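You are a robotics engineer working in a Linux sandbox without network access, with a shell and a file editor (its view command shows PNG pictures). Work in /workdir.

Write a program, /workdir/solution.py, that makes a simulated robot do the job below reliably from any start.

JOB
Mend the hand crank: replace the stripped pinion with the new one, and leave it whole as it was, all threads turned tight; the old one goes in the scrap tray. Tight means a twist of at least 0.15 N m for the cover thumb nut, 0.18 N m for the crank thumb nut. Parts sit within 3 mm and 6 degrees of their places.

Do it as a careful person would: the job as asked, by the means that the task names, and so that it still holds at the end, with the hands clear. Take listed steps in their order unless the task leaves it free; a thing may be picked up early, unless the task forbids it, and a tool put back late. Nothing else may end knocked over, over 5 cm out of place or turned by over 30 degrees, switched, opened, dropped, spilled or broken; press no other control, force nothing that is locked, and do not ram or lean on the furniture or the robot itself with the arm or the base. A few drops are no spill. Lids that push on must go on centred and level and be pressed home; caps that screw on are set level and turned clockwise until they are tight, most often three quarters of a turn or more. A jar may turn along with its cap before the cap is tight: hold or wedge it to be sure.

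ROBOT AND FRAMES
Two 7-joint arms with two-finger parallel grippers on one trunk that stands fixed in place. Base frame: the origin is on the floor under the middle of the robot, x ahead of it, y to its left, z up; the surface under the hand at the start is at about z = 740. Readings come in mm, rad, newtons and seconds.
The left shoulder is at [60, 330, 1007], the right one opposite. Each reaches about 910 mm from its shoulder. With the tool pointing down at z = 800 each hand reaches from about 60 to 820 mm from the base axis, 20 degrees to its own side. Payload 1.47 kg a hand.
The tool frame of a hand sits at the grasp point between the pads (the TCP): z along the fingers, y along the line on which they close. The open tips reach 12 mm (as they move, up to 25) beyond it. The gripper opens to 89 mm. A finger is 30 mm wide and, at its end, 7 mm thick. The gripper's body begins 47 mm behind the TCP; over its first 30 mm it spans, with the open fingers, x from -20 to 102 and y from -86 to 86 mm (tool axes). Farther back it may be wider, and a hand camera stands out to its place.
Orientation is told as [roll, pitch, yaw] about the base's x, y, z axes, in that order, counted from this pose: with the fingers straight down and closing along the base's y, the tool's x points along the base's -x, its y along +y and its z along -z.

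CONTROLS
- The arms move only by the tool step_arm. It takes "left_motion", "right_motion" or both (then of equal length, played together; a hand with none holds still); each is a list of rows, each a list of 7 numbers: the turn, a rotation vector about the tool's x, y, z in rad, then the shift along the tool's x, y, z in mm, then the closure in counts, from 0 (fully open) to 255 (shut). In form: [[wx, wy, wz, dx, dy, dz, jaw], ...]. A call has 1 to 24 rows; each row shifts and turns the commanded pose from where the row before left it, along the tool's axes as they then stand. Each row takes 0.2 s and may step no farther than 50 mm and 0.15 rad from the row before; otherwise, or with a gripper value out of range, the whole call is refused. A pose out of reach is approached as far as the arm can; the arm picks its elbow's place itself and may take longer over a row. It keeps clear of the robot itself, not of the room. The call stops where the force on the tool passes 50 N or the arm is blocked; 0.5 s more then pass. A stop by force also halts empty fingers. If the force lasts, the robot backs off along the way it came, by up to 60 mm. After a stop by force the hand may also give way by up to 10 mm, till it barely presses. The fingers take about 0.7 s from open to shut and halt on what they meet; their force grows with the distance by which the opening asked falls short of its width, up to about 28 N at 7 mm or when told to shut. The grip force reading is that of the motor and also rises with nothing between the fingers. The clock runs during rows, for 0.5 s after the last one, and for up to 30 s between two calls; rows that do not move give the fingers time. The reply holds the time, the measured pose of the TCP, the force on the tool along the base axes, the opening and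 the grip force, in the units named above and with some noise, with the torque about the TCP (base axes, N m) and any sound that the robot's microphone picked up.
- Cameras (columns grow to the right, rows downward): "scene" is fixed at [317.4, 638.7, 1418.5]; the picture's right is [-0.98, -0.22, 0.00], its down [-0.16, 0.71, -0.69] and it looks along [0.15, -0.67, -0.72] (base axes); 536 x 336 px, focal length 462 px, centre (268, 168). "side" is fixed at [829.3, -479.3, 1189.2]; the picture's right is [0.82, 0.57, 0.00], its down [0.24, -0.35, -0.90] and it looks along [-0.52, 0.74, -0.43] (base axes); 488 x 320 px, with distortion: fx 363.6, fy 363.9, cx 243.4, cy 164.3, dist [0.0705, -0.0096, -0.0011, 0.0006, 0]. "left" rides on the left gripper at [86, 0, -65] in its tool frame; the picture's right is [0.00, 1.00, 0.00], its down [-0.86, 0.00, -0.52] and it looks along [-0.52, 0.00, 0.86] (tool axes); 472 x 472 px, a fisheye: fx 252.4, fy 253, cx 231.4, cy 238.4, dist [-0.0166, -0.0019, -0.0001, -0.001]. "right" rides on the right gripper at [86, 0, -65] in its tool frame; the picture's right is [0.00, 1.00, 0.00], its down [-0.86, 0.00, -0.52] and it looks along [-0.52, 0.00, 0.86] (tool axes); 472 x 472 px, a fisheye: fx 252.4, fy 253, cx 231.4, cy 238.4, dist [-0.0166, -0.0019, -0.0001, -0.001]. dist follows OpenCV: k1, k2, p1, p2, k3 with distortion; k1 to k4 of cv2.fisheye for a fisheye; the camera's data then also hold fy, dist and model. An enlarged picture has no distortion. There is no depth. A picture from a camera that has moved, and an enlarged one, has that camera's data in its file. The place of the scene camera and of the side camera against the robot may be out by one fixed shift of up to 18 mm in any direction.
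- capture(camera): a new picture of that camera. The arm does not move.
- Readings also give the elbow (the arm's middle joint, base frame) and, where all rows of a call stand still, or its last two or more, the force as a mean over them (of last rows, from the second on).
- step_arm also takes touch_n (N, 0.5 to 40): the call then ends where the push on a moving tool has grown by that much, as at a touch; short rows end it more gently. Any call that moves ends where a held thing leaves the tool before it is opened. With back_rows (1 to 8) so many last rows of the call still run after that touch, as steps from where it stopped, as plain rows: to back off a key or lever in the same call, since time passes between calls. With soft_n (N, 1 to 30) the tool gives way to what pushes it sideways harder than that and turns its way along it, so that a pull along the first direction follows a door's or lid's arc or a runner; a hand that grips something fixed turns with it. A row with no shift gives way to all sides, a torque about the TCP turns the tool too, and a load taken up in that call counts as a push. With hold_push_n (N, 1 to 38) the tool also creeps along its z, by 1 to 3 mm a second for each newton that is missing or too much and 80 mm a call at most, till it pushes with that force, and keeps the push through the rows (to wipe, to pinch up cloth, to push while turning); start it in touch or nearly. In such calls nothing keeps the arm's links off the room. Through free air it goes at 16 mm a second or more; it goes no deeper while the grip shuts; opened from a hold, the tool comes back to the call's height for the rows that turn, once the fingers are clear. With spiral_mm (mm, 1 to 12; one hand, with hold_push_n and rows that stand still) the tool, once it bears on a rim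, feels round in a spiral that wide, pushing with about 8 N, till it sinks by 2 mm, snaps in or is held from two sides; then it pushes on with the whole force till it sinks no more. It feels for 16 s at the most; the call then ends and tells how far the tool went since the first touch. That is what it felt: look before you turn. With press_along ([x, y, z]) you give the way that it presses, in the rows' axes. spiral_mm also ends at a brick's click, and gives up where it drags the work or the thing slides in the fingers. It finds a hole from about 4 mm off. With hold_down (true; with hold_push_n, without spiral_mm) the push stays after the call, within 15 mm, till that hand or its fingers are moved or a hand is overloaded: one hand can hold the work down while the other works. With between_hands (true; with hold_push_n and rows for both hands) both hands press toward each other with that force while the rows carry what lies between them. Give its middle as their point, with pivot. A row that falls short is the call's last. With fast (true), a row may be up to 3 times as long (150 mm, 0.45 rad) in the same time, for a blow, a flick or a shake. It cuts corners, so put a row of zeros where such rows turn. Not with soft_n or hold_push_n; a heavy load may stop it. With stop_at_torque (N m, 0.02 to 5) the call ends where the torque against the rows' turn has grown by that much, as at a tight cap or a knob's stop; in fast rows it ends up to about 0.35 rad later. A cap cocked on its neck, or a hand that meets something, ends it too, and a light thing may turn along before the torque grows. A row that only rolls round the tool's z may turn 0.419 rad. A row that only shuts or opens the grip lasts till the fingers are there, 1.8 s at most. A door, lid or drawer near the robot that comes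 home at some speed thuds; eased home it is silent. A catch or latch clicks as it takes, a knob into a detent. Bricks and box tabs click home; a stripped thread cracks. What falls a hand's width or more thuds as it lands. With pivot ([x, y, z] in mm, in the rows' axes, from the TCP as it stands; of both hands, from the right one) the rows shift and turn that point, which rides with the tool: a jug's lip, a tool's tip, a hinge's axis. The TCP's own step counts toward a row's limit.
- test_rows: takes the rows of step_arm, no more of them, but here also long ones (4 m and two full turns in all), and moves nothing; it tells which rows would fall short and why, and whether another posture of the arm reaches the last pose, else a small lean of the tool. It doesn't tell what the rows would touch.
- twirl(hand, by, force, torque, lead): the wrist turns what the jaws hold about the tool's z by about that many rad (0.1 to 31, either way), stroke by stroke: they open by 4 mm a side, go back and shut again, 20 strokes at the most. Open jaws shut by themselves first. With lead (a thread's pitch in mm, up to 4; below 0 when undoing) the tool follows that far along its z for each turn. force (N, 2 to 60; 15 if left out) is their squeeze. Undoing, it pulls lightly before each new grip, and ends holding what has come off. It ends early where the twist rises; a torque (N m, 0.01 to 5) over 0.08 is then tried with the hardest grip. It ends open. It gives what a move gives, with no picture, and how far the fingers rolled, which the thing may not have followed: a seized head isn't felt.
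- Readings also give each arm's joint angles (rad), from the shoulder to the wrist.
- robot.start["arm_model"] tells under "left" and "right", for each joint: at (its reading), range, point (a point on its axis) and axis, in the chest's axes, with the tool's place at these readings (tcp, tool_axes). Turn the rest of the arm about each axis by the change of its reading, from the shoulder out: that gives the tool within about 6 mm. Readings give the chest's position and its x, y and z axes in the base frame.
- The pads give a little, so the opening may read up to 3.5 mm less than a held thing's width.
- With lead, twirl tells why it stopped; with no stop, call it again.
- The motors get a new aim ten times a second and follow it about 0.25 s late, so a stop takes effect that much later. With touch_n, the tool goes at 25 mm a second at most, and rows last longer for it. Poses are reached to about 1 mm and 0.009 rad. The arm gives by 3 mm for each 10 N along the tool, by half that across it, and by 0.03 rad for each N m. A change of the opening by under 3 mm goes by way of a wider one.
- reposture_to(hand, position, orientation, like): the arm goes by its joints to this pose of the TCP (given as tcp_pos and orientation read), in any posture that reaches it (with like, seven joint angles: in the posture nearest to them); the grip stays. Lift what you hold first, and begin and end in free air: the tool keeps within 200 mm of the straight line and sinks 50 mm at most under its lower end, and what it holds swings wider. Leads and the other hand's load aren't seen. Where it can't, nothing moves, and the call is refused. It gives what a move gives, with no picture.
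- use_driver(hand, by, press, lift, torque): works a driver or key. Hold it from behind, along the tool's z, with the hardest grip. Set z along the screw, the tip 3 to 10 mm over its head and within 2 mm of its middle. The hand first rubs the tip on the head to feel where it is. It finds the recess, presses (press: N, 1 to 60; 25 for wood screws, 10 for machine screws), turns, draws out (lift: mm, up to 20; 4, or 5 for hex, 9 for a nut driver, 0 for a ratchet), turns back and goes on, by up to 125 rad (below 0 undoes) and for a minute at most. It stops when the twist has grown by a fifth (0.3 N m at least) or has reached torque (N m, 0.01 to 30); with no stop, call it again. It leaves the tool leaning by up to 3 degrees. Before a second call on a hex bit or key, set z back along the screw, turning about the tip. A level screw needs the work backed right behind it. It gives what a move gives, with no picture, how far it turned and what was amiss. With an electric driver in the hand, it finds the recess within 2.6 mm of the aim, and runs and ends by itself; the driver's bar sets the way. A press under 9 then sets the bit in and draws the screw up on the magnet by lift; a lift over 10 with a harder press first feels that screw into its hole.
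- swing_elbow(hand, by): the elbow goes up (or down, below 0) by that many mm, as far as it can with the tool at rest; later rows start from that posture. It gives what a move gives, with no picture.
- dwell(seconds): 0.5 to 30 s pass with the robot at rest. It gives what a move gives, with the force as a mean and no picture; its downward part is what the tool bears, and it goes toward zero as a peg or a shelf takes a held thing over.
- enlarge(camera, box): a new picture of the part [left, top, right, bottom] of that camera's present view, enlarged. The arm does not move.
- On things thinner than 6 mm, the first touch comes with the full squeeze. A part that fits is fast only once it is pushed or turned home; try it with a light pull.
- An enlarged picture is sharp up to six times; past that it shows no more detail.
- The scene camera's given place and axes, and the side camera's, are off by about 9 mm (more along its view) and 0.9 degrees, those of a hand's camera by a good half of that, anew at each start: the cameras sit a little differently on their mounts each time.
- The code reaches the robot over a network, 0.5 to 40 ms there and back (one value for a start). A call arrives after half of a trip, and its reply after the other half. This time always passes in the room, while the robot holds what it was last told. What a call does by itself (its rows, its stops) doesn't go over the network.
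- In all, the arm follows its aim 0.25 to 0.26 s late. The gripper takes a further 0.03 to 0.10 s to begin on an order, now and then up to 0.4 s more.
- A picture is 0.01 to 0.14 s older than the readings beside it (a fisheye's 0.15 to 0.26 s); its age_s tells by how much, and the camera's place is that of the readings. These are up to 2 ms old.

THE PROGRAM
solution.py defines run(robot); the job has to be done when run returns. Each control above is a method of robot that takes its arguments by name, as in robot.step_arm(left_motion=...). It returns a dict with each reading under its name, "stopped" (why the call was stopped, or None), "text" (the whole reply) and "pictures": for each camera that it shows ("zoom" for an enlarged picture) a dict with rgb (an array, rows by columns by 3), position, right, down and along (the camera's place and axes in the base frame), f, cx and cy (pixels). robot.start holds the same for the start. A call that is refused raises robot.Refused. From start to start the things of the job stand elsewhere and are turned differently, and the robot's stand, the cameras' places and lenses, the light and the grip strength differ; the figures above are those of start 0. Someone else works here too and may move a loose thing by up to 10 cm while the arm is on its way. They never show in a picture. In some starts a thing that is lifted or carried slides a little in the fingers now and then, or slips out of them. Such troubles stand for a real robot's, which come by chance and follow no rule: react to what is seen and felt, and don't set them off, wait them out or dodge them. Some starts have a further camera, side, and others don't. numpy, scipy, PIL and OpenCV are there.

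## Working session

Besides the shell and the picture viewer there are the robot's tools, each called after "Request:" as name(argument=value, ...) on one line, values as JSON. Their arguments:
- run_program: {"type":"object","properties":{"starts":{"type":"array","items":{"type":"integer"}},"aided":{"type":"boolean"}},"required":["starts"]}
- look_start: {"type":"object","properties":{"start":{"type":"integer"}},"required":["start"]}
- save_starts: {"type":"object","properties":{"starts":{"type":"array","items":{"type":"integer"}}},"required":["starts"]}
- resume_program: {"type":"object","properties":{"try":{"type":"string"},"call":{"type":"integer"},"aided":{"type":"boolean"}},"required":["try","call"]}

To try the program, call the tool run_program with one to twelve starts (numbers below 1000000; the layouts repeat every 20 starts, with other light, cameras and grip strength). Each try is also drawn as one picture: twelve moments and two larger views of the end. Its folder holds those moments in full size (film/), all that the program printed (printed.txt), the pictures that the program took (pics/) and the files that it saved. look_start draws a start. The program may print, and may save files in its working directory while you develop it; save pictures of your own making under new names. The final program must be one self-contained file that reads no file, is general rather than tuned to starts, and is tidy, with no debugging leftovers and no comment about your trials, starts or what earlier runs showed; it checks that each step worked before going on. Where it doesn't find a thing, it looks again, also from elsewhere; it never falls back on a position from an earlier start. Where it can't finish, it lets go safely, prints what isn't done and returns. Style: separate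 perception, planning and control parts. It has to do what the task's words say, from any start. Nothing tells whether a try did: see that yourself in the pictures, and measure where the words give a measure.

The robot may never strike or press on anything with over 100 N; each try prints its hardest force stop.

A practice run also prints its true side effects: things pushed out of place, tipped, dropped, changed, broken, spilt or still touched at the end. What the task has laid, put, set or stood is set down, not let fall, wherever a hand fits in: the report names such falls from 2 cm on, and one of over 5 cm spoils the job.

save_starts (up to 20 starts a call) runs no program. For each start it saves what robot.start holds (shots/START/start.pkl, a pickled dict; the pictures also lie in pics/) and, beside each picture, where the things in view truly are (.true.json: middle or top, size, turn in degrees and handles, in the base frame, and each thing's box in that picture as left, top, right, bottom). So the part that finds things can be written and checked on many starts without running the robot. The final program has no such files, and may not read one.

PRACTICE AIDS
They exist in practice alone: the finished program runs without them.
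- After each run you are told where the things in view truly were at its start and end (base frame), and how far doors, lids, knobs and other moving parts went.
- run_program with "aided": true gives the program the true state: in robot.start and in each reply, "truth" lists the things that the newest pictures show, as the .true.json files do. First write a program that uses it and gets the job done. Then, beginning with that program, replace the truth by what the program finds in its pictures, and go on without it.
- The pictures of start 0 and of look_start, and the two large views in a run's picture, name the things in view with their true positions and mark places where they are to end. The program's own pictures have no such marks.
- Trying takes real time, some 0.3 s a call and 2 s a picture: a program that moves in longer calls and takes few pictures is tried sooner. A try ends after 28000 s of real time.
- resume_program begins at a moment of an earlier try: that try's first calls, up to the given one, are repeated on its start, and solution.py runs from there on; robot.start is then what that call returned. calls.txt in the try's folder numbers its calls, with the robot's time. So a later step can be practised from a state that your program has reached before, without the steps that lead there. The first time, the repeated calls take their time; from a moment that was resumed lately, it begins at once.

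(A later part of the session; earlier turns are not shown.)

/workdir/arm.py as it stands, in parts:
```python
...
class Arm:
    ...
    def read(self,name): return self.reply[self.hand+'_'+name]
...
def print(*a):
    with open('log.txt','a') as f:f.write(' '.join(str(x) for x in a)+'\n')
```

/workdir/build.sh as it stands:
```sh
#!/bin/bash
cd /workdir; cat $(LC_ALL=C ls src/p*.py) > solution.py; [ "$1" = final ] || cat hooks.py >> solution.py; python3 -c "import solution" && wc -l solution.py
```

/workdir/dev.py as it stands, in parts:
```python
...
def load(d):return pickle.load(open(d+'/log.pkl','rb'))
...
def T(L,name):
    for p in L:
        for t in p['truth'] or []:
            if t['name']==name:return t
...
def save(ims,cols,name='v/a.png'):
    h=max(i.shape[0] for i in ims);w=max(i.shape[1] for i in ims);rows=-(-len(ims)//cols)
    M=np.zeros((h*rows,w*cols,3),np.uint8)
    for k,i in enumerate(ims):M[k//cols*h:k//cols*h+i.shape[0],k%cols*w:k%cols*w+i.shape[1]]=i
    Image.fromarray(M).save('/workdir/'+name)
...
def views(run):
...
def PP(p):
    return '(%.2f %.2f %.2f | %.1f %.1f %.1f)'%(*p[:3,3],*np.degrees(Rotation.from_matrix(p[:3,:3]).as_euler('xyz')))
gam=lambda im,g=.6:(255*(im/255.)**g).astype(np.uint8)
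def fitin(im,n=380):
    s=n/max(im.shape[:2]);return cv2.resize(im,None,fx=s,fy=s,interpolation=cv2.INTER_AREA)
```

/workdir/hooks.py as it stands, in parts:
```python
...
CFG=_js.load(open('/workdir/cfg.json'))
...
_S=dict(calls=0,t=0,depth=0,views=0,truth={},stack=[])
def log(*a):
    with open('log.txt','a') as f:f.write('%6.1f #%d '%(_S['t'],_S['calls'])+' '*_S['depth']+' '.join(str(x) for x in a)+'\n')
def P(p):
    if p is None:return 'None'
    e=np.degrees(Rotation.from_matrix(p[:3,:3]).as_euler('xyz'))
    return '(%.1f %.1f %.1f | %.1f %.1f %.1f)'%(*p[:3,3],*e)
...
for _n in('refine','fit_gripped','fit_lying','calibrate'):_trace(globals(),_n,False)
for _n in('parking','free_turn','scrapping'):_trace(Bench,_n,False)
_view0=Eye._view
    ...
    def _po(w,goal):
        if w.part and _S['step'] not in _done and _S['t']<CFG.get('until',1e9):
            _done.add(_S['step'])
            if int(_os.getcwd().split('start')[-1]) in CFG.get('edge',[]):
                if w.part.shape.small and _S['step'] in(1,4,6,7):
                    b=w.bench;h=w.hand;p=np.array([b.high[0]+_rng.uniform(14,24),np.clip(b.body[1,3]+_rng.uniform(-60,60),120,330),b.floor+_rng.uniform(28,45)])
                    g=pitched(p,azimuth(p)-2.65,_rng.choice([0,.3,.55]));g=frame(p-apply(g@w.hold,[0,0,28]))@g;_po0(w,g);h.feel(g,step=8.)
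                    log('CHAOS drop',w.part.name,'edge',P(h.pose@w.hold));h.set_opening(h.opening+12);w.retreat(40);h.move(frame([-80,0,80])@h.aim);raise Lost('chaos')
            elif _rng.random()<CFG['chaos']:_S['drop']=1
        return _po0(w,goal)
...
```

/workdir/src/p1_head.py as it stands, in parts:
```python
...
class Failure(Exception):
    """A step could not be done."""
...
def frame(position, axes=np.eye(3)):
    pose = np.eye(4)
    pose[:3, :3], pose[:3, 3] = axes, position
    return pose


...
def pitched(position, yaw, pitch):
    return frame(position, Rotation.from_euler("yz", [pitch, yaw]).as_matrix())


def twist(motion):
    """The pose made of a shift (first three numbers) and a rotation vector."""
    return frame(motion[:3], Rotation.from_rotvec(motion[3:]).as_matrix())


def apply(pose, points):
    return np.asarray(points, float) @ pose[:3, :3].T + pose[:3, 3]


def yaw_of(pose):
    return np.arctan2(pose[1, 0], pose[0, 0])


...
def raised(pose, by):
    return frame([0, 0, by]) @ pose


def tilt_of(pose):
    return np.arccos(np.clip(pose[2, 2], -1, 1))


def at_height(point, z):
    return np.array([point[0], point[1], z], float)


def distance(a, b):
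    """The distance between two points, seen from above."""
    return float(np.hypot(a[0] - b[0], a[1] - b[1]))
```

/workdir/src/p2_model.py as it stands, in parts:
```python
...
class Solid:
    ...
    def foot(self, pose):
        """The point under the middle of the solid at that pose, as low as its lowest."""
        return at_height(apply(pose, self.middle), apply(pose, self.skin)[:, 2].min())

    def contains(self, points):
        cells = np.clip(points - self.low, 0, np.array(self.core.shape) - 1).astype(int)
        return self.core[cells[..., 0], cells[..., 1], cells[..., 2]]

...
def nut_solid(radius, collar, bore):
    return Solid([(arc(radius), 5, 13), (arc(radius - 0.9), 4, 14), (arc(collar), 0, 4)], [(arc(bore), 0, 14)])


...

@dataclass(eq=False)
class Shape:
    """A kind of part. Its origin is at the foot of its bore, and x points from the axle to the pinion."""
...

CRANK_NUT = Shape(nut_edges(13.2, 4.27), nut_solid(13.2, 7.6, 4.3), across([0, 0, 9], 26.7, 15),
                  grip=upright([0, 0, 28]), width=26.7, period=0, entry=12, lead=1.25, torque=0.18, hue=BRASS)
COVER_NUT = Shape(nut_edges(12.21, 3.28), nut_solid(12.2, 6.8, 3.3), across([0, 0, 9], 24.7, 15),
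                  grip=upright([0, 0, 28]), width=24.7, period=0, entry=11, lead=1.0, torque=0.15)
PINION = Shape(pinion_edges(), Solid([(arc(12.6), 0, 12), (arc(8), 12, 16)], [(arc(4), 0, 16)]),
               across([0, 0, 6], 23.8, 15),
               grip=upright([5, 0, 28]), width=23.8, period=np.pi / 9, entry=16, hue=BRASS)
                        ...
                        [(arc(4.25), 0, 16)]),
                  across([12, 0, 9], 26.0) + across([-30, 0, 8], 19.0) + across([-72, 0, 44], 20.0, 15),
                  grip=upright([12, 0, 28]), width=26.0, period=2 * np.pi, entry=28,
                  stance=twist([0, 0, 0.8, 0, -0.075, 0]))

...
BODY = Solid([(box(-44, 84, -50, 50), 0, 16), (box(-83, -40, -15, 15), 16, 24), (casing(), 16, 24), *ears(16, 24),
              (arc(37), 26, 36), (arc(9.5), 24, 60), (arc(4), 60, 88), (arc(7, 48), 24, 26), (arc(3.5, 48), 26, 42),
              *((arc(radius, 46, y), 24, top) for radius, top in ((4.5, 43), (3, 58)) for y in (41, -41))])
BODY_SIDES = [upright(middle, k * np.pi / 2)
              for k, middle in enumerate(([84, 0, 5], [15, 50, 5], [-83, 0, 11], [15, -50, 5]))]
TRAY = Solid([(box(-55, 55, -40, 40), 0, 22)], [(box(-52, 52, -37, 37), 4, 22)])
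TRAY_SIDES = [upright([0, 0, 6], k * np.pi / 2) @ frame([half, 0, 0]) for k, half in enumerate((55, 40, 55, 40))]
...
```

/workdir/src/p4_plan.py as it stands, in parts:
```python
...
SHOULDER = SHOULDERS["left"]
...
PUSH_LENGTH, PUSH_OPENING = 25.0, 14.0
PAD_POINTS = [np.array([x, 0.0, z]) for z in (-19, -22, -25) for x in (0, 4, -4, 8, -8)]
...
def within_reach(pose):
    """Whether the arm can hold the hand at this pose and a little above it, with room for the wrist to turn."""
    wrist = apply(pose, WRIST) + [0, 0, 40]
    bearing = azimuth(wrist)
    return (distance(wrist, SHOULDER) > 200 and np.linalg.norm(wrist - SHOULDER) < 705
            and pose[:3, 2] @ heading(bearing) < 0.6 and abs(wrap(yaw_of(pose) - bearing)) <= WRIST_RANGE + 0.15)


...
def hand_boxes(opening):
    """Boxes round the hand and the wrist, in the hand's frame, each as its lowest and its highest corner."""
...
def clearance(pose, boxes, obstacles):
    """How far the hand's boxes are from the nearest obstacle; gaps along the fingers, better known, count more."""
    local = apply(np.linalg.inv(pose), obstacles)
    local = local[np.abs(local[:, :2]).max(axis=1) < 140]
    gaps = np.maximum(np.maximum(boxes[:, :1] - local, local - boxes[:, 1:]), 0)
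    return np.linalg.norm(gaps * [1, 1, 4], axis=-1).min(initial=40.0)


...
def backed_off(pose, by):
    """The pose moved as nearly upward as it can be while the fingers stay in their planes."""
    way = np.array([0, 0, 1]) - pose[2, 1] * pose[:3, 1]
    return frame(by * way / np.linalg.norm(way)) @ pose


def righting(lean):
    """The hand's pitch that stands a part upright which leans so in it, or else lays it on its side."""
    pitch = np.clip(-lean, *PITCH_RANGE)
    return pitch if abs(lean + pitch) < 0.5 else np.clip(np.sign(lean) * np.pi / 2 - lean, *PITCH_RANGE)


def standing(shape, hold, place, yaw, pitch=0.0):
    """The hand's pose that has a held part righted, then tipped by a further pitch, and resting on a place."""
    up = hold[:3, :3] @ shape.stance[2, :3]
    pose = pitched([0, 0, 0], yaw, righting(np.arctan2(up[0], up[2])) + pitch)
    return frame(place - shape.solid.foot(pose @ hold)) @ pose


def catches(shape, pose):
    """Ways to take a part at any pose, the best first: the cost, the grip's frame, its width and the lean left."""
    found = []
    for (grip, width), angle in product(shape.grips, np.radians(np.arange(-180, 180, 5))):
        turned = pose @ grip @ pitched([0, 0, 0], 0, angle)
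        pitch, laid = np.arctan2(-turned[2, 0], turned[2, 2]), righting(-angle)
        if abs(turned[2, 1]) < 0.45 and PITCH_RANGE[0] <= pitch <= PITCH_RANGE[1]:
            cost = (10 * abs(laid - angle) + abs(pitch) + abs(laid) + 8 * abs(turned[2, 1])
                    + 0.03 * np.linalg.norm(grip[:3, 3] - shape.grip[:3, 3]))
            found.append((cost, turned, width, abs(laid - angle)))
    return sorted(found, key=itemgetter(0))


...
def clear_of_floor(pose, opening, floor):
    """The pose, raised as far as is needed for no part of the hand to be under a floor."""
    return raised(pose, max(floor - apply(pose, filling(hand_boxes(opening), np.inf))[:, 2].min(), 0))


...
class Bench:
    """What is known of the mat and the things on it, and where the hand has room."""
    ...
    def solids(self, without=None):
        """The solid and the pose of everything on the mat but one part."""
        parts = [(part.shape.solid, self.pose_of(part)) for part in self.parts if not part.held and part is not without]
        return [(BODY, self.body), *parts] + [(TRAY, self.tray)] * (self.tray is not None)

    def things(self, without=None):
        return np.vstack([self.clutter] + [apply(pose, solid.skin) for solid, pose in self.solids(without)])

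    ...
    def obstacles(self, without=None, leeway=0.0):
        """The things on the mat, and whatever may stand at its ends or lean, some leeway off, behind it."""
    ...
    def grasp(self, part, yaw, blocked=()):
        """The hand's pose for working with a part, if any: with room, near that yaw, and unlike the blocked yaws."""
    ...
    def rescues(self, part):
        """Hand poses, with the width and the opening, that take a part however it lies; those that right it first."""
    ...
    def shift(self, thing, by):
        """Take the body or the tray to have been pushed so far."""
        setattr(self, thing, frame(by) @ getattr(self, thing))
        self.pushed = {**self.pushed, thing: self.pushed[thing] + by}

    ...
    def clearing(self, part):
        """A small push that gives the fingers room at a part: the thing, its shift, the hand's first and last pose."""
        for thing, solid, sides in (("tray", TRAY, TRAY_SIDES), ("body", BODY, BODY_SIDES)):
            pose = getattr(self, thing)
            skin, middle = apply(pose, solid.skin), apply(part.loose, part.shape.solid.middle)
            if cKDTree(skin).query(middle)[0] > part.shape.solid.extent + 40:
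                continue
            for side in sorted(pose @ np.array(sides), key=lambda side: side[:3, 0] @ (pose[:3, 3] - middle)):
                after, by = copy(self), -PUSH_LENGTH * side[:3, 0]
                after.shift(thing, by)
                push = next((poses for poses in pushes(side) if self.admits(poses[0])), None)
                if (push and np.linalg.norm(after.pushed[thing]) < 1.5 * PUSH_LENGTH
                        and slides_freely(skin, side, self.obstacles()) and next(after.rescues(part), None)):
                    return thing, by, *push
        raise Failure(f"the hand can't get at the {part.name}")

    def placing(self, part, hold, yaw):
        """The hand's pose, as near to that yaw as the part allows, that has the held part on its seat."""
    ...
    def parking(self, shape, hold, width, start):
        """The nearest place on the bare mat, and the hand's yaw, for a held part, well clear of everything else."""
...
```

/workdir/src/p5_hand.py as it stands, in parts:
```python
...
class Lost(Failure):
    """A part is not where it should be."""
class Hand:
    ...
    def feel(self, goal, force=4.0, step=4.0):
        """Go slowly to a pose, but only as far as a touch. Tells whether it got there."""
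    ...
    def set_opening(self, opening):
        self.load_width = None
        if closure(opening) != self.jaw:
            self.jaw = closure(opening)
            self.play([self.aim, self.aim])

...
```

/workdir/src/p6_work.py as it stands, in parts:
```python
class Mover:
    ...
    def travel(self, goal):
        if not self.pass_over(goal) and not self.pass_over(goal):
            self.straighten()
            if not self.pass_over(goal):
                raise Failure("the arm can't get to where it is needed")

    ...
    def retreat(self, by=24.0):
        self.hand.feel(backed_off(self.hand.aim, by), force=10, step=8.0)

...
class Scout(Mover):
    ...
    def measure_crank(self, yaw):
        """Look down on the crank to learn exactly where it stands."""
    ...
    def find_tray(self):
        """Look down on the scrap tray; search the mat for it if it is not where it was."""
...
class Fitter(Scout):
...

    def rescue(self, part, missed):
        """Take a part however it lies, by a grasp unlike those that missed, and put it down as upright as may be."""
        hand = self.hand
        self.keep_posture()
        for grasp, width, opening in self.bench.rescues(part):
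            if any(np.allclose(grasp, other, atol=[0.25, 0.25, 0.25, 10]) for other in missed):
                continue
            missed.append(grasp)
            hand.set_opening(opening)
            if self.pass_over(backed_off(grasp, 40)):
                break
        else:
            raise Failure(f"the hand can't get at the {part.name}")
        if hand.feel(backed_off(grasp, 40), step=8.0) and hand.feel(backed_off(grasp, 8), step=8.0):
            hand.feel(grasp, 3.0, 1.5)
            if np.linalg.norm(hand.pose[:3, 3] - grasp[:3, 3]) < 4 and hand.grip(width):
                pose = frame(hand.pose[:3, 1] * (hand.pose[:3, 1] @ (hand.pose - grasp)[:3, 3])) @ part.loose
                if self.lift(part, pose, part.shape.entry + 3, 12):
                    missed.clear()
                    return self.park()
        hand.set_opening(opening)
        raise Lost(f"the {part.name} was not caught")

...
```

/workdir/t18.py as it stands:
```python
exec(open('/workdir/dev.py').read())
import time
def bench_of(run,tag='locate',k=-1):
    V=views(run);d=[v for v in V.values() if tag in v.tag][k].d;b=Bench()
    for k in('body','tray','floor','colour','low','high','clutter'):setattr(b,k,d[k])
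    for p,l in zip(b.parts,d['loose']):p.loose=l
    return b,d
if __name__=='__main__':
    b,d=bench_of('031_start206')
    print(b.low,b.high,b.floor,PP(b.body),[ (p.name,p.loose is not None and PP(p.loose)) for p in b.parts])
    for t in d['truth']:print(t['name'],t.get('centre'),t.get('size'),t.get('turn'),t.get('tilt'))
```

```bash
cd /workdir && cat > t25.py <<'E'
from t18 import *
import sys
def R(p,e):return frame(p,Rotation.from_euler('xyz',e,degrees=True).as_matrix())
b,d=bench_of('035_start220');p=b.crank_arm;p.loose=R([453.4,196.6,817.1],[-117.2,-5.8,-46.9]);ob=b.obstacles();oo=b.obstacles(without=p)
I=np.linalg.inv(b.body)
for n,q in dict(hub=[0,0,8],weight=[25,0,10],elbow=[-72,0,8],knob=[-72,0,44],end=[-72,0,60]).items():print(n,apply(I@p.loose,q))
res={}
for cost,grip,width,lean in catches(p.shape,p.loose):
    for pad in PAD_POINTS:
        pose=grip@frame(-pad)
        if within_reach(pose):
            c=min(clearance(backed_off(pose,by),hand_boxes(width+7),ob) for by in(0,14,30));c2=min(clearance(backed_off(pose,by),hand_boxes(width+7),oo) for by in(0,14,30))
            res.setdefault(width,[]).append((c,c2))
for k,v in res.items():print(k,len(v),np.max(v,axis=0))
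V=views('035_start220');vs=[v for v in V.values() if 'locate' in v.tag][-4:]
save([fitin(gam(v.picture['rgb']),440) for v in vs],4)
E
python3 t25.py
cat > t26.py <<'E'
from t18 import *
import sys
rng=np.random.default_rng(int(sys.argv[1]));runs=sorted(glob.glob('runs/032_*'));n=dict(all=0,direct=0,body=0,tray=0,none=0)
t0=time.time()
while time.time()-t0<float(sys.argv[2]):
    run=rng.choice(runs);i=rng.choice([2,4,5,7,9,10,12,3,6,8,11])
    try:c=pickle.load(open(f'{run}/ck{i}.pkl','rb'))
    except FileNotFoundError:continue
    b=Bench();vars(b).update(c['bench'])
    for p,d in zip(b.parts,c['parts']):vars(p).update(d)
    p={2:b.crank_nut,3:b.crank_arm,4:b.cover_nuts[0],5:b.cover_nuts[1],6:b.cover,7:b.new_pinion,8:b.cover,9:b.cover_nuts[1],10:b.cover_nuts[0],11:b.crank_arm,12:b.crank_nut}[i]
    s=p.shape.solid;thing=rng.choice(['body','tray'],p=[.8,.2]);T=cKDTree(b.things(without=p))
    roll=rng.choice([0,0,90,180] if p.shape.small else [0,180] if p is b.cover else [0,90,-90])
    rot=frame([0,0,0],Rotation.from_euler('xz',[roll,rng.uniform(0,360)],degrees=True).as_matrix())
    for _ in range(3000):
        q=at_height(getattr(b,thing)[:3,3]+rng.uniform(-160,160,3),b.floor);pose=frame(q-s.foot(rot))@rot;sk=apply(pose,s.skin)
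        g=T.query(sk)[0].min()
        if 1.8<g<9 and np.all(sk[:,:2]>b.low-5) and np.all(sk[:,:2]<b.high+5) and not any(o.contains(apply(np.linalg.inv(at),sk)).any() for o,at in b.solids(without=p)):break
    else:continue
    p.loose=pose;n['all']+=1
    if (roll==0 and b.grasp(p,0) is not None) or next(b.rescues(p),None):n['direct']+=1;continue
    t1=time.time()
    try:r=b.clearing(p)[0]
    except Failure:r='none'
    n[r]+=1;print(run[5:],i,p.name,roll,thing,apply(np.linalg.inv(getattr(b,thing)),q)[:2].round(0),'reach %.0f back %.0f'%(distance(q,SHOULDER),b.high[0]-q[0]),r,'%.0fs'%(time.time()-t1),flush=True)
print(n)
E
(python3 t26.py 1 300 > o0.txt & python3 t26.py 2 300 > o1.txt; wait); cat o0.txt o1.txt
```

```text
hub [ 24.53 -17.72  61.46]
weight [47.86 -8.67 63.08]
elbow [-43.93 -38.81  54.19]
knob [-51.77  -7.72  37.81]
end [-55.25   6.1   30.54]
20.0 1980 [0. 0.]
032_start112 8 gear cover 180 tray [-100.  -90.] reach 714 back 193 tray 1s
032_start111 5 cover thumb nut 90 tray [-49.  62.] reach 612 back 279 tray 0s
032_start116 4 cover thumb nut 180 body [-57. -17.] reach 410 back 206 body 1s
032_start117 12 crank thumb nut 90 body [ 44. -70.] reach 451 back 156 none 9s
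032_start110 2 crank thumb nut 0 body [-82.  -4.] reach 321 back 246 body 2s
032_start115 2 crank thumb nut 90 body [-60.  38.] reach 475 back 41 none 8s
032_start112 2 crank thumb nut 0 body [-69.   8.] reach 611 back 74 none 28s
032_start116 12 crank thumb nut 90 body [-148.   42.] reach 389 back 232 none 0s
032_start112 5 cover thumb nut 180 body [-73.  -8.] reach 594 back 90 body 0s
032_start117 9 cover thumb nut 0 body [-77.  -4.] reach 491 back 80 body 0s
032_start115 7 new pinion 180 tray [  9. 146.] reach 484 back 224 none 0s
032_start111 10 cover thumb nut 90 tray [-20.  57.] reach 595 back 276 none 3s
032_start116 4 cover thumb nut 90 body [-155.   50.] reach 389 back 234 none 0s
{'all': 123, 'direct': 110, 'body': 4, 'tray': 2, 'none': 7}
032_start118 5 cover thumb nut 0 body [-61.   8.] reach 374 back 162 body 3s
032_start112 12 crank thumb nut 90 tray [-52. -50.] reach 654 back 220 tray 3s
032_start118 4 cover thumb nut 90 tray [-69.  -9.] reach 607 back 119 none 7s
032_start110 12 crank thumb nut 90 tray [ 20. 190.] reach 421 back 226 body 0s
032_start113 2 crank thumb nut 90 body [167.   7.] reach 633 back 130 tray 0s
032_start117 9 cover thumb nut 0 body [-60. -37.] reach 460 back 114 body 0s
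032_start110 2 crank thumb nut 0 body [-76.   7.] reach 331 back 234 body 4s
032_start116 10 cover thumb nut 0 body [-75. -11.] reach 400 back 214 body 0s
032_start112 12 crank thumb nut 0 body [-62. -10.] reach 593 back 94 none 29s
032_start115 4 cover thumb nut 0 body [-61.  -9.] reach 431 back 85 body 2s
032_start115 12 crank thumb nut 90 tray [ 34. -61.] reach 516 back 66 tray 0s
032_start115 7 new pinion 90 body [-80. -35.] reach 414 back 103 body 0s
{'all': 79, 'direct': 67, 'body': 7, 'tray': 3, 'none': 2}
```

View /workdir/v/a.png

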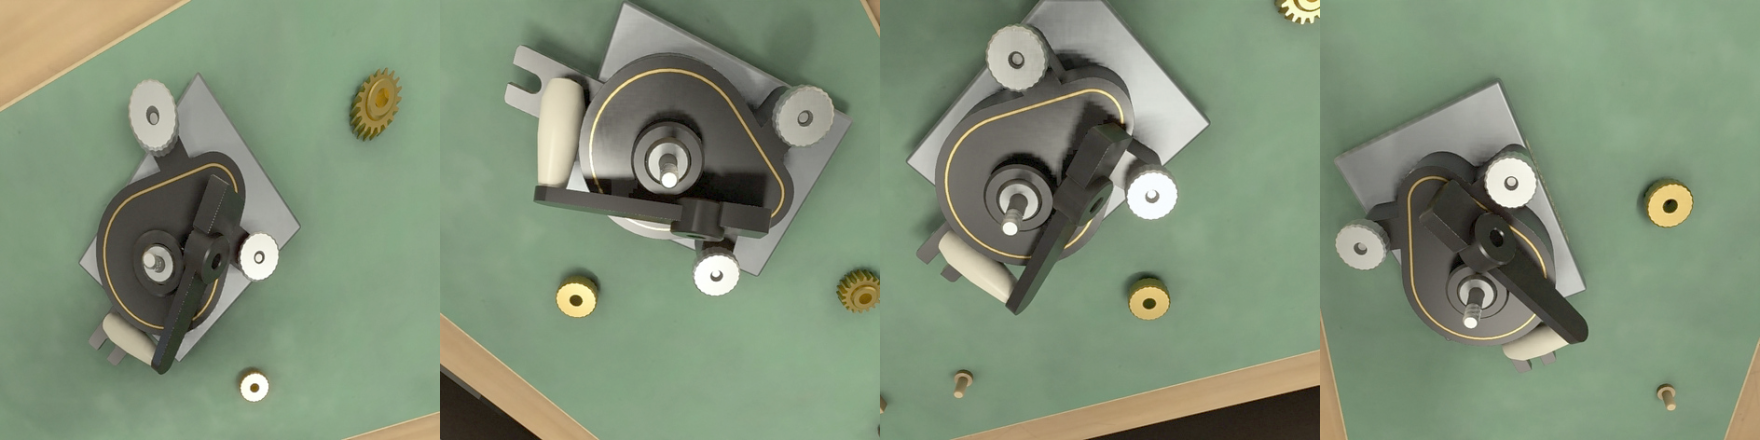

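```bash
cd /workdir && python3 - <<'E'
def sub(p,*pairs):
    s=open(p).read()
    for a,b in pairs:
        assert s.count(a)==1,(p,a,s.count(a));s=s.replace(a,b)
    open(p,'w').write(s)
sub('src/p2_model.py',
('''@dataclass(eq=False)
class Shape:''','''def edgewise(centre, thickness, step=180.0):
    """Grips like those across, but on a part's top and bottom: they can move it, though not right it."""
    return [(grip @ twist([0, 0, 0, roll, 0, 0]), width)
            for grip, width in across(centre, thickness, step) for roll in (np.pi / 2, -np.pi / 2)]


@dataclass(eq=False)
class Shape:'''),
('''nut_solid(13.2, 7.6, 4.3), across([0, 0, 9], 26.7, 15),
''','''nut_solid(13.2, 7.6, 4.3),
                  across([0, 0, 9], 26.7, 15) + edgewise([0, 0, 7], 14.0, 90),
'''),
('''nut_solid(12.2, 6.8, 3.3), across([0, 0, 9], 24.7, 15),
''','''nut_solid(12.2, 6.8, 3.3),
                  across([0, 0, 9], 24.7, 15) + edgewise([0, 0, 7], 14.0, 90),
'''),
("across([0, 0, 6], 23.8, 15),","across([0, 0, 6], 23.8, 15) + edgewise([0, 0, 8], 16.0, 90),"),
(''' + across([-72, 0, 44], 20.0, 15),
''',''' + across([-72, 0, 44], 20.0, 15)
                  + edgewise([0, 0, 8], 16.0) + edgewise([-36, 0, 8.5], 7.0),
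'''))
sub('src/p4_plan.py',
('''    pose = pitched([0, 0, 0], yaw, righting(np.arctan2(up[0], up[2])) + pitch)
''','''    lean = np.arctan2(up[0], up[2]) if abs(up[1]) < 0.7 else 0.0
    pose = pitched([0, 0, 0], yaw, righting(lean) + pitch)
'''),
('''            cost = (10 * abs(laid - angle) + abs(pitch) + abs(laid) + 8 * abs(turned[2, 1])
''','''            lean = abs(laid - angle) + tilt_of(grip)
            cost = (10 * lean + abs(pitch) + abs(laid) + 8 * abs(turned[2, 1])
'''),
("found.append((cost, turned, width, abs(laid - angle)))","found.append((cost, turned, width, lean))"),
('''        for thing, solid, sides in (("tray", TRAY, TRAY_SIDES), ("body", BODY, BODY_SIDES)):
            pose = getattr(self, thing)
            skin, middle = apply(pose, solid.skin), apply(part.loose, part.shape.solid.middle)
            if cKDTree(skin).query(middle)[0] > part.shape.solid.extent + 40:
                continue
            for side in sorted(pose @ np.array(sides), key=lambda side: side[:3, 0] @ (pose[:3, 3] - middle)):
''','''        foot = part.shape.solid.foot(part.loose)
        for thing, solid, sides in (("tray", TRAY, TRAY_SIDES), ("body", BODY, BODY_SIDES)):
            pose = getattr(self, thing)
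            skin = apply(pose, solid.skin)
            if foot[2] > self.floor + 8 or cKDTree(skin).query(foot)[0] > part.shape.solid.extent + 40:
                continue
            for side in sorted(pose @ np.array(sides), key=lambda side: side[:3, 0] @ (pose[:3, 3] - foot)):
'''))
sub('src/p6_work.py',
('''    def rescue(self, part, missed):''','''    def make_room(self, part):
        """Slide the crank or the tray a little away from a part that lies too close to it for the fingers."""
        bench, hand = self.bench, self.hand
        self.find_tray()
        self.measure_crank(self.yaw)
        thing, by, start, end = bench.clearing(part)
        hand.set_opening(PUSH_OPENING)
        self.travel(start)
        if hand.feel(start, step=8.0):
            hand.feel(end, 30.0, 2.0)
            bench.shift(thing, by)
            hand.feel(frame(-0.4 * by) @ hand.aim, 15.0)
        self.retreat()
        self.measure_crank(self.yaw)
        self.find_tray()

    def rescue(self, part, missed):'''),
('''        else:
            raise Failure(f"the hand can't get at the {part.name}")
        if hand.feel(backed_off''','''        else:
            self.make_room(part)
            missed.clear()
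            raise Lost(f"the {part.name} may have moved")
        if hand.feel(backed_off'''))
s=open('hooks.py').read()
s=s.replace('''            elif _rng.random()<CFG['chaos']''','''            elif _os.getcwd().split('start')[-1] in CFG.get('corner',{}):
                spec=CFG['corner'][_os.getcwd().split('start')[-1]].get(str(_S['step']))
                if spec:
                    b=w.bench;h=w.hand;base=getattr(b,spec[0]);ob=b.obstacles();bx=hand_boxes(h.opening+6);roll=spec[4] if len(spec)>4 else 0
                    def opts():
                        for z in range(spec[3],80,3):
                            for y in np.arange(12)*np.pi/6:
                                g=pitched([0,0,0],yaw_of(base)+y,roll);g=frame(apply(base,[spec[1],spec[2],z])-w.part.shape.solid.foot(g@w.hold))@g
                                if within_reach(g) and all(clearance(raised(g,k),bx,ob)>2 for k in range(0,100,15)):yield g
                    g=next(opts());_po0(w,g);h.feel(g,step=4.)
                    log('CHAOS drop',w.part.name,'corner',P(np.linalg.inv(base)@h.pose@w.hold));h.set_opening(h.opening+6);w.retreat(40);raise Lost('chaos')
            elif _rng.random()<CFG['chaos']''')
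s=s.replace("('parking','free_turn','scrapping')","('parking','free_turn','scrapping','clearing')")
open('hooks.py','w').write(s)
E
awk 'length>120{print FILENAME": "FNR}' src/*; python3 t25.py | tail -3
(python3 t26.py 1 240 > o0.txt & python3 t26.py 2 240 > o1.txt; wait); cat o0.txt o1.txt | grep none
```

```text
knob [-51.77  -7.72  37.81]
end [-55.25   6.1   30.54]
20.0 1980 [0. 0.]
032_start115 2 crank thumb nut 90 body [-60.  38.] reach 475 back 41 none 24s
032_start112 2 crank thumb nut 0 body [-69.   8.] reach 611 back 74 none 29s
032_start116 12 crank thumb nut 90 body [-148.   42.] reach 389 back 232 none 0s
{'all': 102, 'direct': 96, 'body': 2, 'tray': 1, 'none': 3}
032_start112 12 crank thumb nut 0 body [-62. -10.] reach 593 back 94 none 28s
{'all': 64, 'direct': 58, 'body': 4, 'tray': 1, 'none': 1}
```

```bash
cd /workdir && sed -i 's/if abs(turned\[2, 1\]) < 0.45 and/if abs(turned[2, 1]) < 0.6 and/' src/p4_plan.py && python3 t25.py | tail -3 && python3 - <<'E'
from t18 import *
def R(p,e):return frame(p,Rotation.from_euler('xyz',e,degrees=True).as_matrix())
b,d=bench_of('035_start220');p=b.crank_arm;p.loose=R([453.4,196.6,817.1],[-117.2,-5.8,-46.9])
for k in range(3):
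    t0=time.time();g,w,o=next(b.rescues(p));hold=np.linalg.inv(g)@p.loose;p.held=True;pl,y=b.parking(p.shape,hold,w,g);h=standing(p.shape,hold,pl,y);h2=clear_of_floor(h,w,b.floor)
    p.held=False;p.loose=h@hold;print(PP(g),w,o,'->',PP(h),'fall %.1f'%(h2[2,3]-h[2,3]),'part',PP(p.loose),'%.0fs'%(time.time()-t0))
    if tilt_of(p.loose)<.25:break
E
python3 t20.py 1 40 | tail -4 | cut -c1-200
cat > cfg.json <<'E'
{"chaos":1,"last":8,"corner":{
"239":{"3":["body",-58,36,3]},
"244":{"1":["body",-58,-30,3],"6":["tray",0,54,2]},
"245":{"3":["body",-57,28,3],"4":["body",-57,-28,3]},
"250":{"1":["body",20,58,3,-1.0],"7":["body",-58,30,3]},
"253":{"3":["body",-57,-29,3],"6":["tray",63,0,2,-1.0]},
"258":{"1":["body",-58,30,3],"4":["body",92,10,3,-1.0]}}}
E
./build.sh
```

```text
20.0 2850 [0. 0.]
16.0 870 [0. 0.]
7.0 870 [0. 0.]
start210 crank thumb nut [ 432. -188.] t90 (1, ['[391. -91.] t3']) 1s
start208 cover thumb nut [385. 141.] t180 (2, ['[396.  57.] t98', '[396.  41.] t3']) 1s
start212 crank arm [532.   6.] t0 (1, ['[491. 246.] t4']) 1s
start30 new pinion [439. 167.] t90 (2, ['[ 359. -155.] t90', '[ 343. -123.] t1']) 2s
2186 solution.pyTraceback (most recent call last):
  File "<stdin>", line 5, in <module>
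StopIteration
```

```bash
cd /workdir && sed -i 's/edgewise(\[0, 0, 8\], 16.0) + edgewise/edgewise([12, 0, 8], 16.0) + edgewise/' src/p2_model.py && python3 t25.py | tail -3 && python3 - <<'E'
from t18 import *
def R(p,e):return frame(p,Rotation.from_euler('xyz',e,degrees=True).as_matrix())
b,d=bench_of('035_start220');p=b.crank_arm;p.loose=R([453.4,196.6,817.1],[-117.2,-5.8,-46.9])
for k in range(3):
    t0=time.time();g,w,o=next(b.rescues(p));hold=np.linalg.inv(g)@p.loose;p.held=True;pl,y=b.parking(p.shape,hold,w,g);h=standing(p.shape,hold,pl,y);h2=clear_of_floor(h,w,b.floor)
    p.held=False;p.loose=h@hold;print(PP(g),w,o,'->',PP(h),'fall %.1f'%(h2[2,3]-h[2,3]),'part',PP(p.loose),'%.0fs'%(time.time()-t0))
    if tilt_of(p.loose)<.25:break
E
cat t20.py | cut -c1-200 | tail -12; ./build.sh
```

```text
20.0 2850 [0. 0.]
16.0 870 [3.5  7.75]
7.0 870 [0. 0.]
(477.62 193.84 832.30 | -27.2 -5.8 -46.9) 16.0 28.0 -> (366.51 -41.65 783.66 | 0.0 0.0 -91.9) fall 0.0 part (359.17 -21.39 764.66 | -90.0 0.0 -91.9) 2s
(416.53 48.75 783.71 | -0.0 30.0 -1.9) 20.0 32.0 -> (389.70 98.17 808.39 | 0.0 -57.3 -1.9) fall 0.0 part (403.74 25.66 752.55 | -2.7 -0.0 -91.9) 0s
    if seed==0:
        b,d=bench_of('032_start114');part=b.old_pinion;part.loose=frame([545.3,351.5,764.6],Rotation.from_euler('xyz',[89.7,-6.6,127.5],degrees=True).as_matrix())
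        part.loose=frame([551.9,347.9,764.6],Rotation.from_euler('xyz',[-90,0,-7.5],degrees=True).as_matrix());print(sim(b,part,rng),flush=True)
    for i in range(int(sys.argv[2])):
        run=rng.choice(runs);b=bench(run,7);k=rng.choice([0,1,1,2,4,6]);part=b.parts[k];sh=part.shape
        things=b.things(without=part)
        for _ in range(200):
            t=rng.choice([np.pi/2,np.pi/2,np.pi,0]) if sh.small else rng.choice([np.pi/2,0]) if k==1 else rng.choice([np.pi,0])
            R=Rotation.from_euler('xz',[t*rng.choice([-1,1]),rng.uniform(0,6.28)]).as_matrix();c=np.r_[rng.uniform(b.low+sh.solid.extent,b.high-sh.solid.extent),b.floor]
            p=frame(c-R@sh.solid.middle,R);p=raised(p,b.floor+.2-sh.solid.foot(p)[2])
            if cKDTree(things[:,:2]).query(apply(p,sh.solid.skin)[:,:2])[0].min()>6 and 260<distance(c,SHOULDER)<660:break
        part.loose=p;t0=time.time();r=sim(b,part,rng);print(run[4:],part.name,c[:2].round(),'t%.0f'%np.degrees(t),r,'%.0fs'%(time.time()-t0),flush=True)
2186 solution.py
```

Request:
run_program(starts=[239,244,245,250,253,258])

```text
start 239: the program ran to its end; ended at 738 s after 510 calls; force stops 0; side effects: none; picture: runs/040_start239/film.png
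truly, at the start (base frame, mm): hand crank body middle [560.0, -7.0, 796.0], turned -94.0 degrees; new pinion middle [607.0, 179.0, 760.0], turned -179.0 degrees; gear cover middle [559.0, -19.0, 793.0], turned -94.0 degrees; crank arm middle [562.0, 19.0, 843.0], turned -94.0 degrees; cover thumb nut middle [516.0, -49.0, 806.0], turned -94.0 degrees; cover thumb nut middle [598.0, -55.0, 806.0], turned -94.0 degrees; crank thumb nut middle [560.0, -6.0, 835.0], turned -94.0 degrees; scrap top [503.0, -203.0, 756.0], turned 180.0 degrees; scrap tray middle [503.0, -203.0, 763.0], turned 180.0 degrees; hand crank board middle [575.0, 40.0, 755.0], turned -90.0 degrees
truly, at the end (base frame, mm): hand crank body middle [544.0, -14.0, 796.0], turned -94.0 degrees; large gear middle [544.0, -13.0, 795.0], turned -94.0 degrees; new pinion middle [541.0, -60.0, 786.0], turned -174.0 degrees; gear cover middle [619.0, 342.0, 769.0], turned -4.0 degrees; crank arm middle [540.0, 229.0, 782.0], turned -94.0 degrees; cover thumb nut middle [620.0, 246.0, 759.0], turned 128.0 degrees; cover thumb nut middle [619.0, 117.0, 759.0], turned 34.0 degrees; crank thumb nut middle [507.0, 118.0, 759.0], turned 132.0 degrees; stripped pinion middle [503.0, -205.0, 764.0], turned -90.0 degrees; scrap top [503.0, -203.0, 756.0], turned 180.0 degrees; hand crank board middle [575.0, 40.0, 755.0], turned -90.0 degrees; scrap tray middle [503.0, -203.0, 763.0], turned 180.0 degrees; hand crank leaflet middle [865.0, 69.0, 873.0], turned -92.0 degrees; folded blue shorts middle [520.0, -672.0, 763.0], turned -90.0 degrees; folded blue shorts middle [506.0, -680.0, 747.0], turned -91.0 degrees

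start 244: the program ran to its end; ended at 261 s after 147 calls; force stops 0; side effects: none; picture: runs/040_start244/film.png
truly, at the start (base frame, mm): hand crank body middle [642.0, 98.0, 796.0], turned -76.0 degrees; new pinion middle [657.0, -46.0, 760.0], turned 118.0 degrees; gear cover middle [645.0, 87.0, 793.0], turned -76.0 degrees; crank arm middle [636.0, 123.0, 843.0], turned -76.0 degrees; cover thumb nut middle [613.0, 44.0, 806.0], turned -76.0 degrees; cover thumb nut middle [693.0, 64.0, 806.0], turned -76.0 degrees; crank thumb nut middle [642.0, 99.0, 835.0], turned -76.0 degrees; scrap top [469.0, -93.0, 756.0], turned 180.0 degrees; scrap tray middle [469.0, -93.0, 763.0], turned 180.0 degrees; hand crank board middle [575.0, 140.0, 755.0], turned -90.0 degrees
truly, at the end (base frame, mm): hand crank body middle [642.0, 98.0, 796.0], turned -76.0 degrees; large gear middle [642.0, 99.0, 795.0], turned -76.0 degrees; new pinion middle [657.0, -46.0, 760.0], turned 118.0 degrees; gear cover middle [645.0, 87.0, 793.0], turned -76.0 degrees; crank arm middle [636.0, 124.0, 842.0], turned -76.0 degrees; cover thumb nut middle [614.0, 44.0, 806.0], turned -76.0 degrees; cover thumb nut middle [693.0, 64.0, 806.0], turned -76.0 degrees; crank thumb nut middle [599.0, 148.0, 759.0], turned 31.0 degrees; scrap top [469.0, -93.0, 756.0], turned 180.0 degrees; hand crank board middle [575.0, 140.0, 755.0], turned -90.0 degrees; hand crank leaflet middle [859.0, 126.0, 873.0], turned -94.0 degrees; scrap tray middle [469.0, -93.0, 763.0], turned 180.0 degrees; folded blue shorts middle [520.0, -572.0, 763.0], turned -90.0 degrees; folded blue shorts middle [506.0, -581.0, 747.0], turned -91.0 degrees
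Stopped: the hand can't get at the crank thumb nut. Not done: taking off the crank thumb nut; taking off the crank arm; taking off the cover thumb nut; taking off the cover thumb nut; taking off the gear cover; scrapping the stripped pinion; putting on the new pinion.

start 245: the program ran to its end; ended at 654 s after 454 calls; force stops 0; side effects: none; picture: runs/040_start245/film.png
truly, at the start (base frame, mm): hand crank body middle [540.0, 149.0, 796.0], turned -122.0 degrees; new pinion middle [421.0, -69.0, 760.0], turned 14.0 degrees; gear cover middle [534.0, 139.0, 793.0], turned -122.0 degrees; crank arm middle [554.0, 171.0, 843.0], turned -122.0 degrees; cover thumb nut middle [482.0, 132.0, 806.0], turned -122.0 degrees; cover thumb nut middle [551.0, 89.0, 806.0], turned -122.0 degrees; crank thumb nut middle [541.0, 149.0, 835.0], turned -122.0 degrees; scrap top [365.0, 70.0, 756.0], turned 148.0 degrees; scrap tray middle [365.0, 70.0, 763.0], turned 148.0 degrees; hand crank board middle [475.0, 140.0, 755.0], turned -90.0 degrees; hand crank leaflet middle [767.0, 193.0, 873.0], turned -93.0 degrees; blue shorts middle [646.0, -395.0, 771.0]; grey mending basket middle [660.0, -394.0, 770.0], turned -90.0 degrees
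truly, at the end (base frame, mm): hand crank body middle [520.0, 144.0, 796.0], turned -120.0 degrees; large gear middle [521.0, 145.0, 795.0], turned -120.0 degrees; new pinion middle [421.0, -69.0, 760.0], turned 14.0 degrees; gear cover middle [515.0, 134.0, 793.0], turned -120.0 degrees; crank arm middle [537.0, 310.0, 782.0], turned -122.0 degrees; cover thumb nut middle [524.0, 209.0, 762.0], turned -98.0 degrees; cover thumb nut middle [394.0, 247.0, 759.0], turned 5.0 degrees; crank thumb nut middle [456.0, 214.0, 759.0], turned 100.0 degrees; scrap top [365.0, 70.0, 756.0], turned 148.0 degrees; hand crank board middle [475.0, 140.0, 755.0], turned -90.0 degrees; scrap tray middle [365.0, 70.0, 763.0], turned 148.0 degrees; folded blue shorts middle [420.0, -572.0, 763.0], turned -90.0 degrees; hand crank leaflet middle [767.0, 193.0, 873.0], turned -93.0 degrees; folded blue shorts middle [406.0, -580.0, 747.0], turned -91.0 degrees
Stopped: the hand can't get at the cover thumb nut. Not done: taking off the cover thumb nut; taking off the gear cover; scrapping the stripped pinion; putting on the new pinion.

start 250: the program ran to its end; ended at 802 s after 594 calls; force stops 0; side effects: none; picture: runs/040_start250/film.png
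truly, at the start (base frame, mm): hand crank body middle [382.0, 90.0, 796.0], turned -53.0 degrees; new pinion middle [321.0, -44.0, 760.0], turned 45.0 degrees; gear cover middle [389.0, 81.0, 793.0], turned -53.0 degrees; crank arm middle [366.0, 111.0, 843.0], turned -53.0 degrees; cover thumb nut middle [376.0, 30.0, 806.0], turned -53.0 degrees; cover thumb nut middle [442.0, 79.0, 806.0], turned -53.0 degrees; crank thumb nut middle [381.0, 91.0, 835.0], turned -53.0 degrees; scrap top [499.0, -95.0, 756.0], turned 58.0 degrees; hand crank board middle [425.0, 90.0, 755.0], turned -90.0 degrees; scrap tray middle [499.0, -95.0, 763.0], turned 58.0 degrees; hand crank leaflet middle [749.0, 79.0, 873.0], turned -89.0 degrees
truly, at the end (base frame, mm): hand crank body middle [391.0, 80.0, 796.0], turned -52.0 degrees; large gear middle [391.0, 80.0, 795.0], turned -52.0 degrees; new pinion middle [420.0, 42.0, 786.0], turned 28.0 degrees; gear cover middle [471.0, 325.0, 769.0], turned -53.0 degrees; crank arm middle [438.0, 197.0, 782.0], turned -53.0 degrees; cover thumb nut middle [390.0, -59.0, 759.0], turned 171.0 degrees; cover thumb nut middle [518.0, 117.0, 759.0], turned 162.0 degrees; crank thumb nut middle [341.0, -170.0, 759.0], turned 146.0 degrees; stripped pinion middle [500.0, -95.0, 764.0], turned -32.0 degrees; scrap top [499.0, -95.0, 756.0], turned 58.0 degrees; hand crank board middle [425.0, 90.0, 755.0], turned -90.0 degrees; scrap tray middle [499.0, -95.0, 763.0], turned 58.0 degrees; hand crank leaflet middle [749.0, 79.0, 873.0], turned -89.0 degrees; folded blue shorts middle [370.0, -622.0, 763.0], turned -90.0 degrees; folded blue shorts middle [356.0, -630.0, 747.0], turned -91.0 degrees; blue shorts middle [596.0, -445.0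, 771.0]

start 253: the program ran to its end; ended at 1030 s after 716 calls; force stops 0; side effects: none; picture: runs/040_start253/film.png
truly, at the start (base frame, mm): hand crank body middle [415.0, 15.0, 796.0], turned -64.0 degrees; new pinion middle [530.0, -123.0, 760.0], turned 124.0 degrees; gear cover middle [420.0, 5.0, 793.0], turned -64.0 degrees; crank arm middle [403.0, 39.0, 843.0], turned -64.0 degrees; cover thumb nut middle [398.0, -43.0, 806.0], turned -64.0 degrees; cover thumb nut middle [471.0, -7.0, 806.0], turned -64.0 degrees; crank thumb nut middle [414.0, 16.0, 835.0], turned -64.0 degrees; scrap top [445.0, -178.0, 756.0], turned -77.0 degrees; scrap tray middle [445.0, -178.0, 763.0], turned -77.0 degrees; hand crank board middle [475.0, 40.0, 755.0], turned -90.0 degrees; blue shorts middle [646.0, -495.0, 771.0]; grey mending basket middle [660.0, -494.0, 770.0], turned -90.0 degrees; hand crank leaflet middle [785.0, 21.0, 873.0], turned -89.0 degrees
truly, at the end (base frame, mm): hand crank body middle [435.0, 16.0, 796.0], turned -64.0 degrees; large gear middle [434.0, 17.0, 795.0], turned -64.0 degrees; new pinion middle [456.0, -26.0, 786.0], turned 116.0 degrees; gear cover middle [521.0, 227.0, 769.0], turned -64.0 degrees; crank arm middle [425.0, 179.0, 782.0], turned -64.0 degrees; cover thumb nut middle [568.0, 36.0, 759.0], turned 160.0 degrees; cover thumb nut middle [376.0, 147.0, 759.0], turned 56.0 degrees; crank thumb nut middle [504.0, 85.0, 759.0], turned 158.0 degrees; stripped pinion middle [446.0, -178.0, 764.0], turned 113.0 degrees; scrap top [445.0, -178.0, 756.0], turned -77.0 degrees; hand crank board middle [475.0, 40.0, 755.0], turned -90.0 degrees; scrap tray middle [445.0, -178.0, 763.0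], turned -77.0 degrees; hand crank leaflet middle [785.0, 21.0, 873.0], turned -89.0 degrees; folded blue shorts middle [420.0, -672.0, 763.0], turned -90.0 degrees; folded blue shorts middle [406.0, -680.0, 747.0], turned -91.0 degrees; blue shorts middle [646.0, -495.0, 771.0]

start 258: the program ran to its end; ended at 710 s after 529 calls; force stops 0; side effects: none; picture: runs/040_start258/film.png
truly, at the start (base frame, mm): hand crank body middle [415.0, 145.0, 796.0], turned -82.0 degrees; new pinion middle [533.0, 142.0, 760.0], turned 14.0 degrees; gear cover middle [416.0, 134.0, 793.0], turned -82.0 degrees; crank arm middle [411.0, 171.0, 843.0], turned -82.0 degrees; cover thumb nut middle [380.0, 95.0, 806.0], turned -82.0 degrees; cover thumb nut middle [461.0, 107.0, 806.0], turned -82.0 degrees; crank thumb nut middle [414.0, 146.0, 835.0], turned -82.0 degrees; scrap top [388.0, -110.0, 756.0], turned -25.0 degrees; hand crank board middle [425.0, 140.0, 755.0], turned -90.0 degrees; scrap tray middle [388.0, -110.0, 763.0], turned -25.0 degrees; hand crank leaflet middle [718.0, 169.0, 873.0], turned -83.0 degrees
truly, at the end (base frame, mm): hand crank body middle [397.0, 143.0, 796.0], turned -82.0 degrees; large gear middle [397.0, 144.0, 795.0], turned -82.0 degrees; new pinion middle [404.0, 96.0, 786.0], turned 18.0 degrees; gear cover middle [424.0, 391.0, 769.0], turned -81.0 degrees; crank arm middle [519.0, 22.0, 782.0], turned -84.0 degrees; cover thumb nut middle [455.0, -26.0, 759.0], turned -58.0 degrees; cover thumb nut middle [503.0, 214.0, 759.0], turned 144.0 degrees; crank thumb nut middle [423.0, 277.0, 759.0], turned 63.0 degrees; stripped pinion middle [387.0, -109.0, 764.0], turned -114.0 degrees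; scrap top [388.0, -110.0, 756.0], turned -25.0 degrees; hand crank board middle [425.0, 140.0, 755.0], turned -90.0 degrees; scrap tray middle [388.0, -110.0, 763.0], turned -25.0 degrees; folded blue shorts middle [370.0, -572.0, 763.0], turned -90.0 degrees; hand crank leaflet middle [718.0, 169.0, 873.0], turned -83.0 degrees; folded blue shorts middle [356.0, -580.0, 747.0], turned -91.0 degrees; blue shorts middle [596.0, -395.0, 771.0]
```

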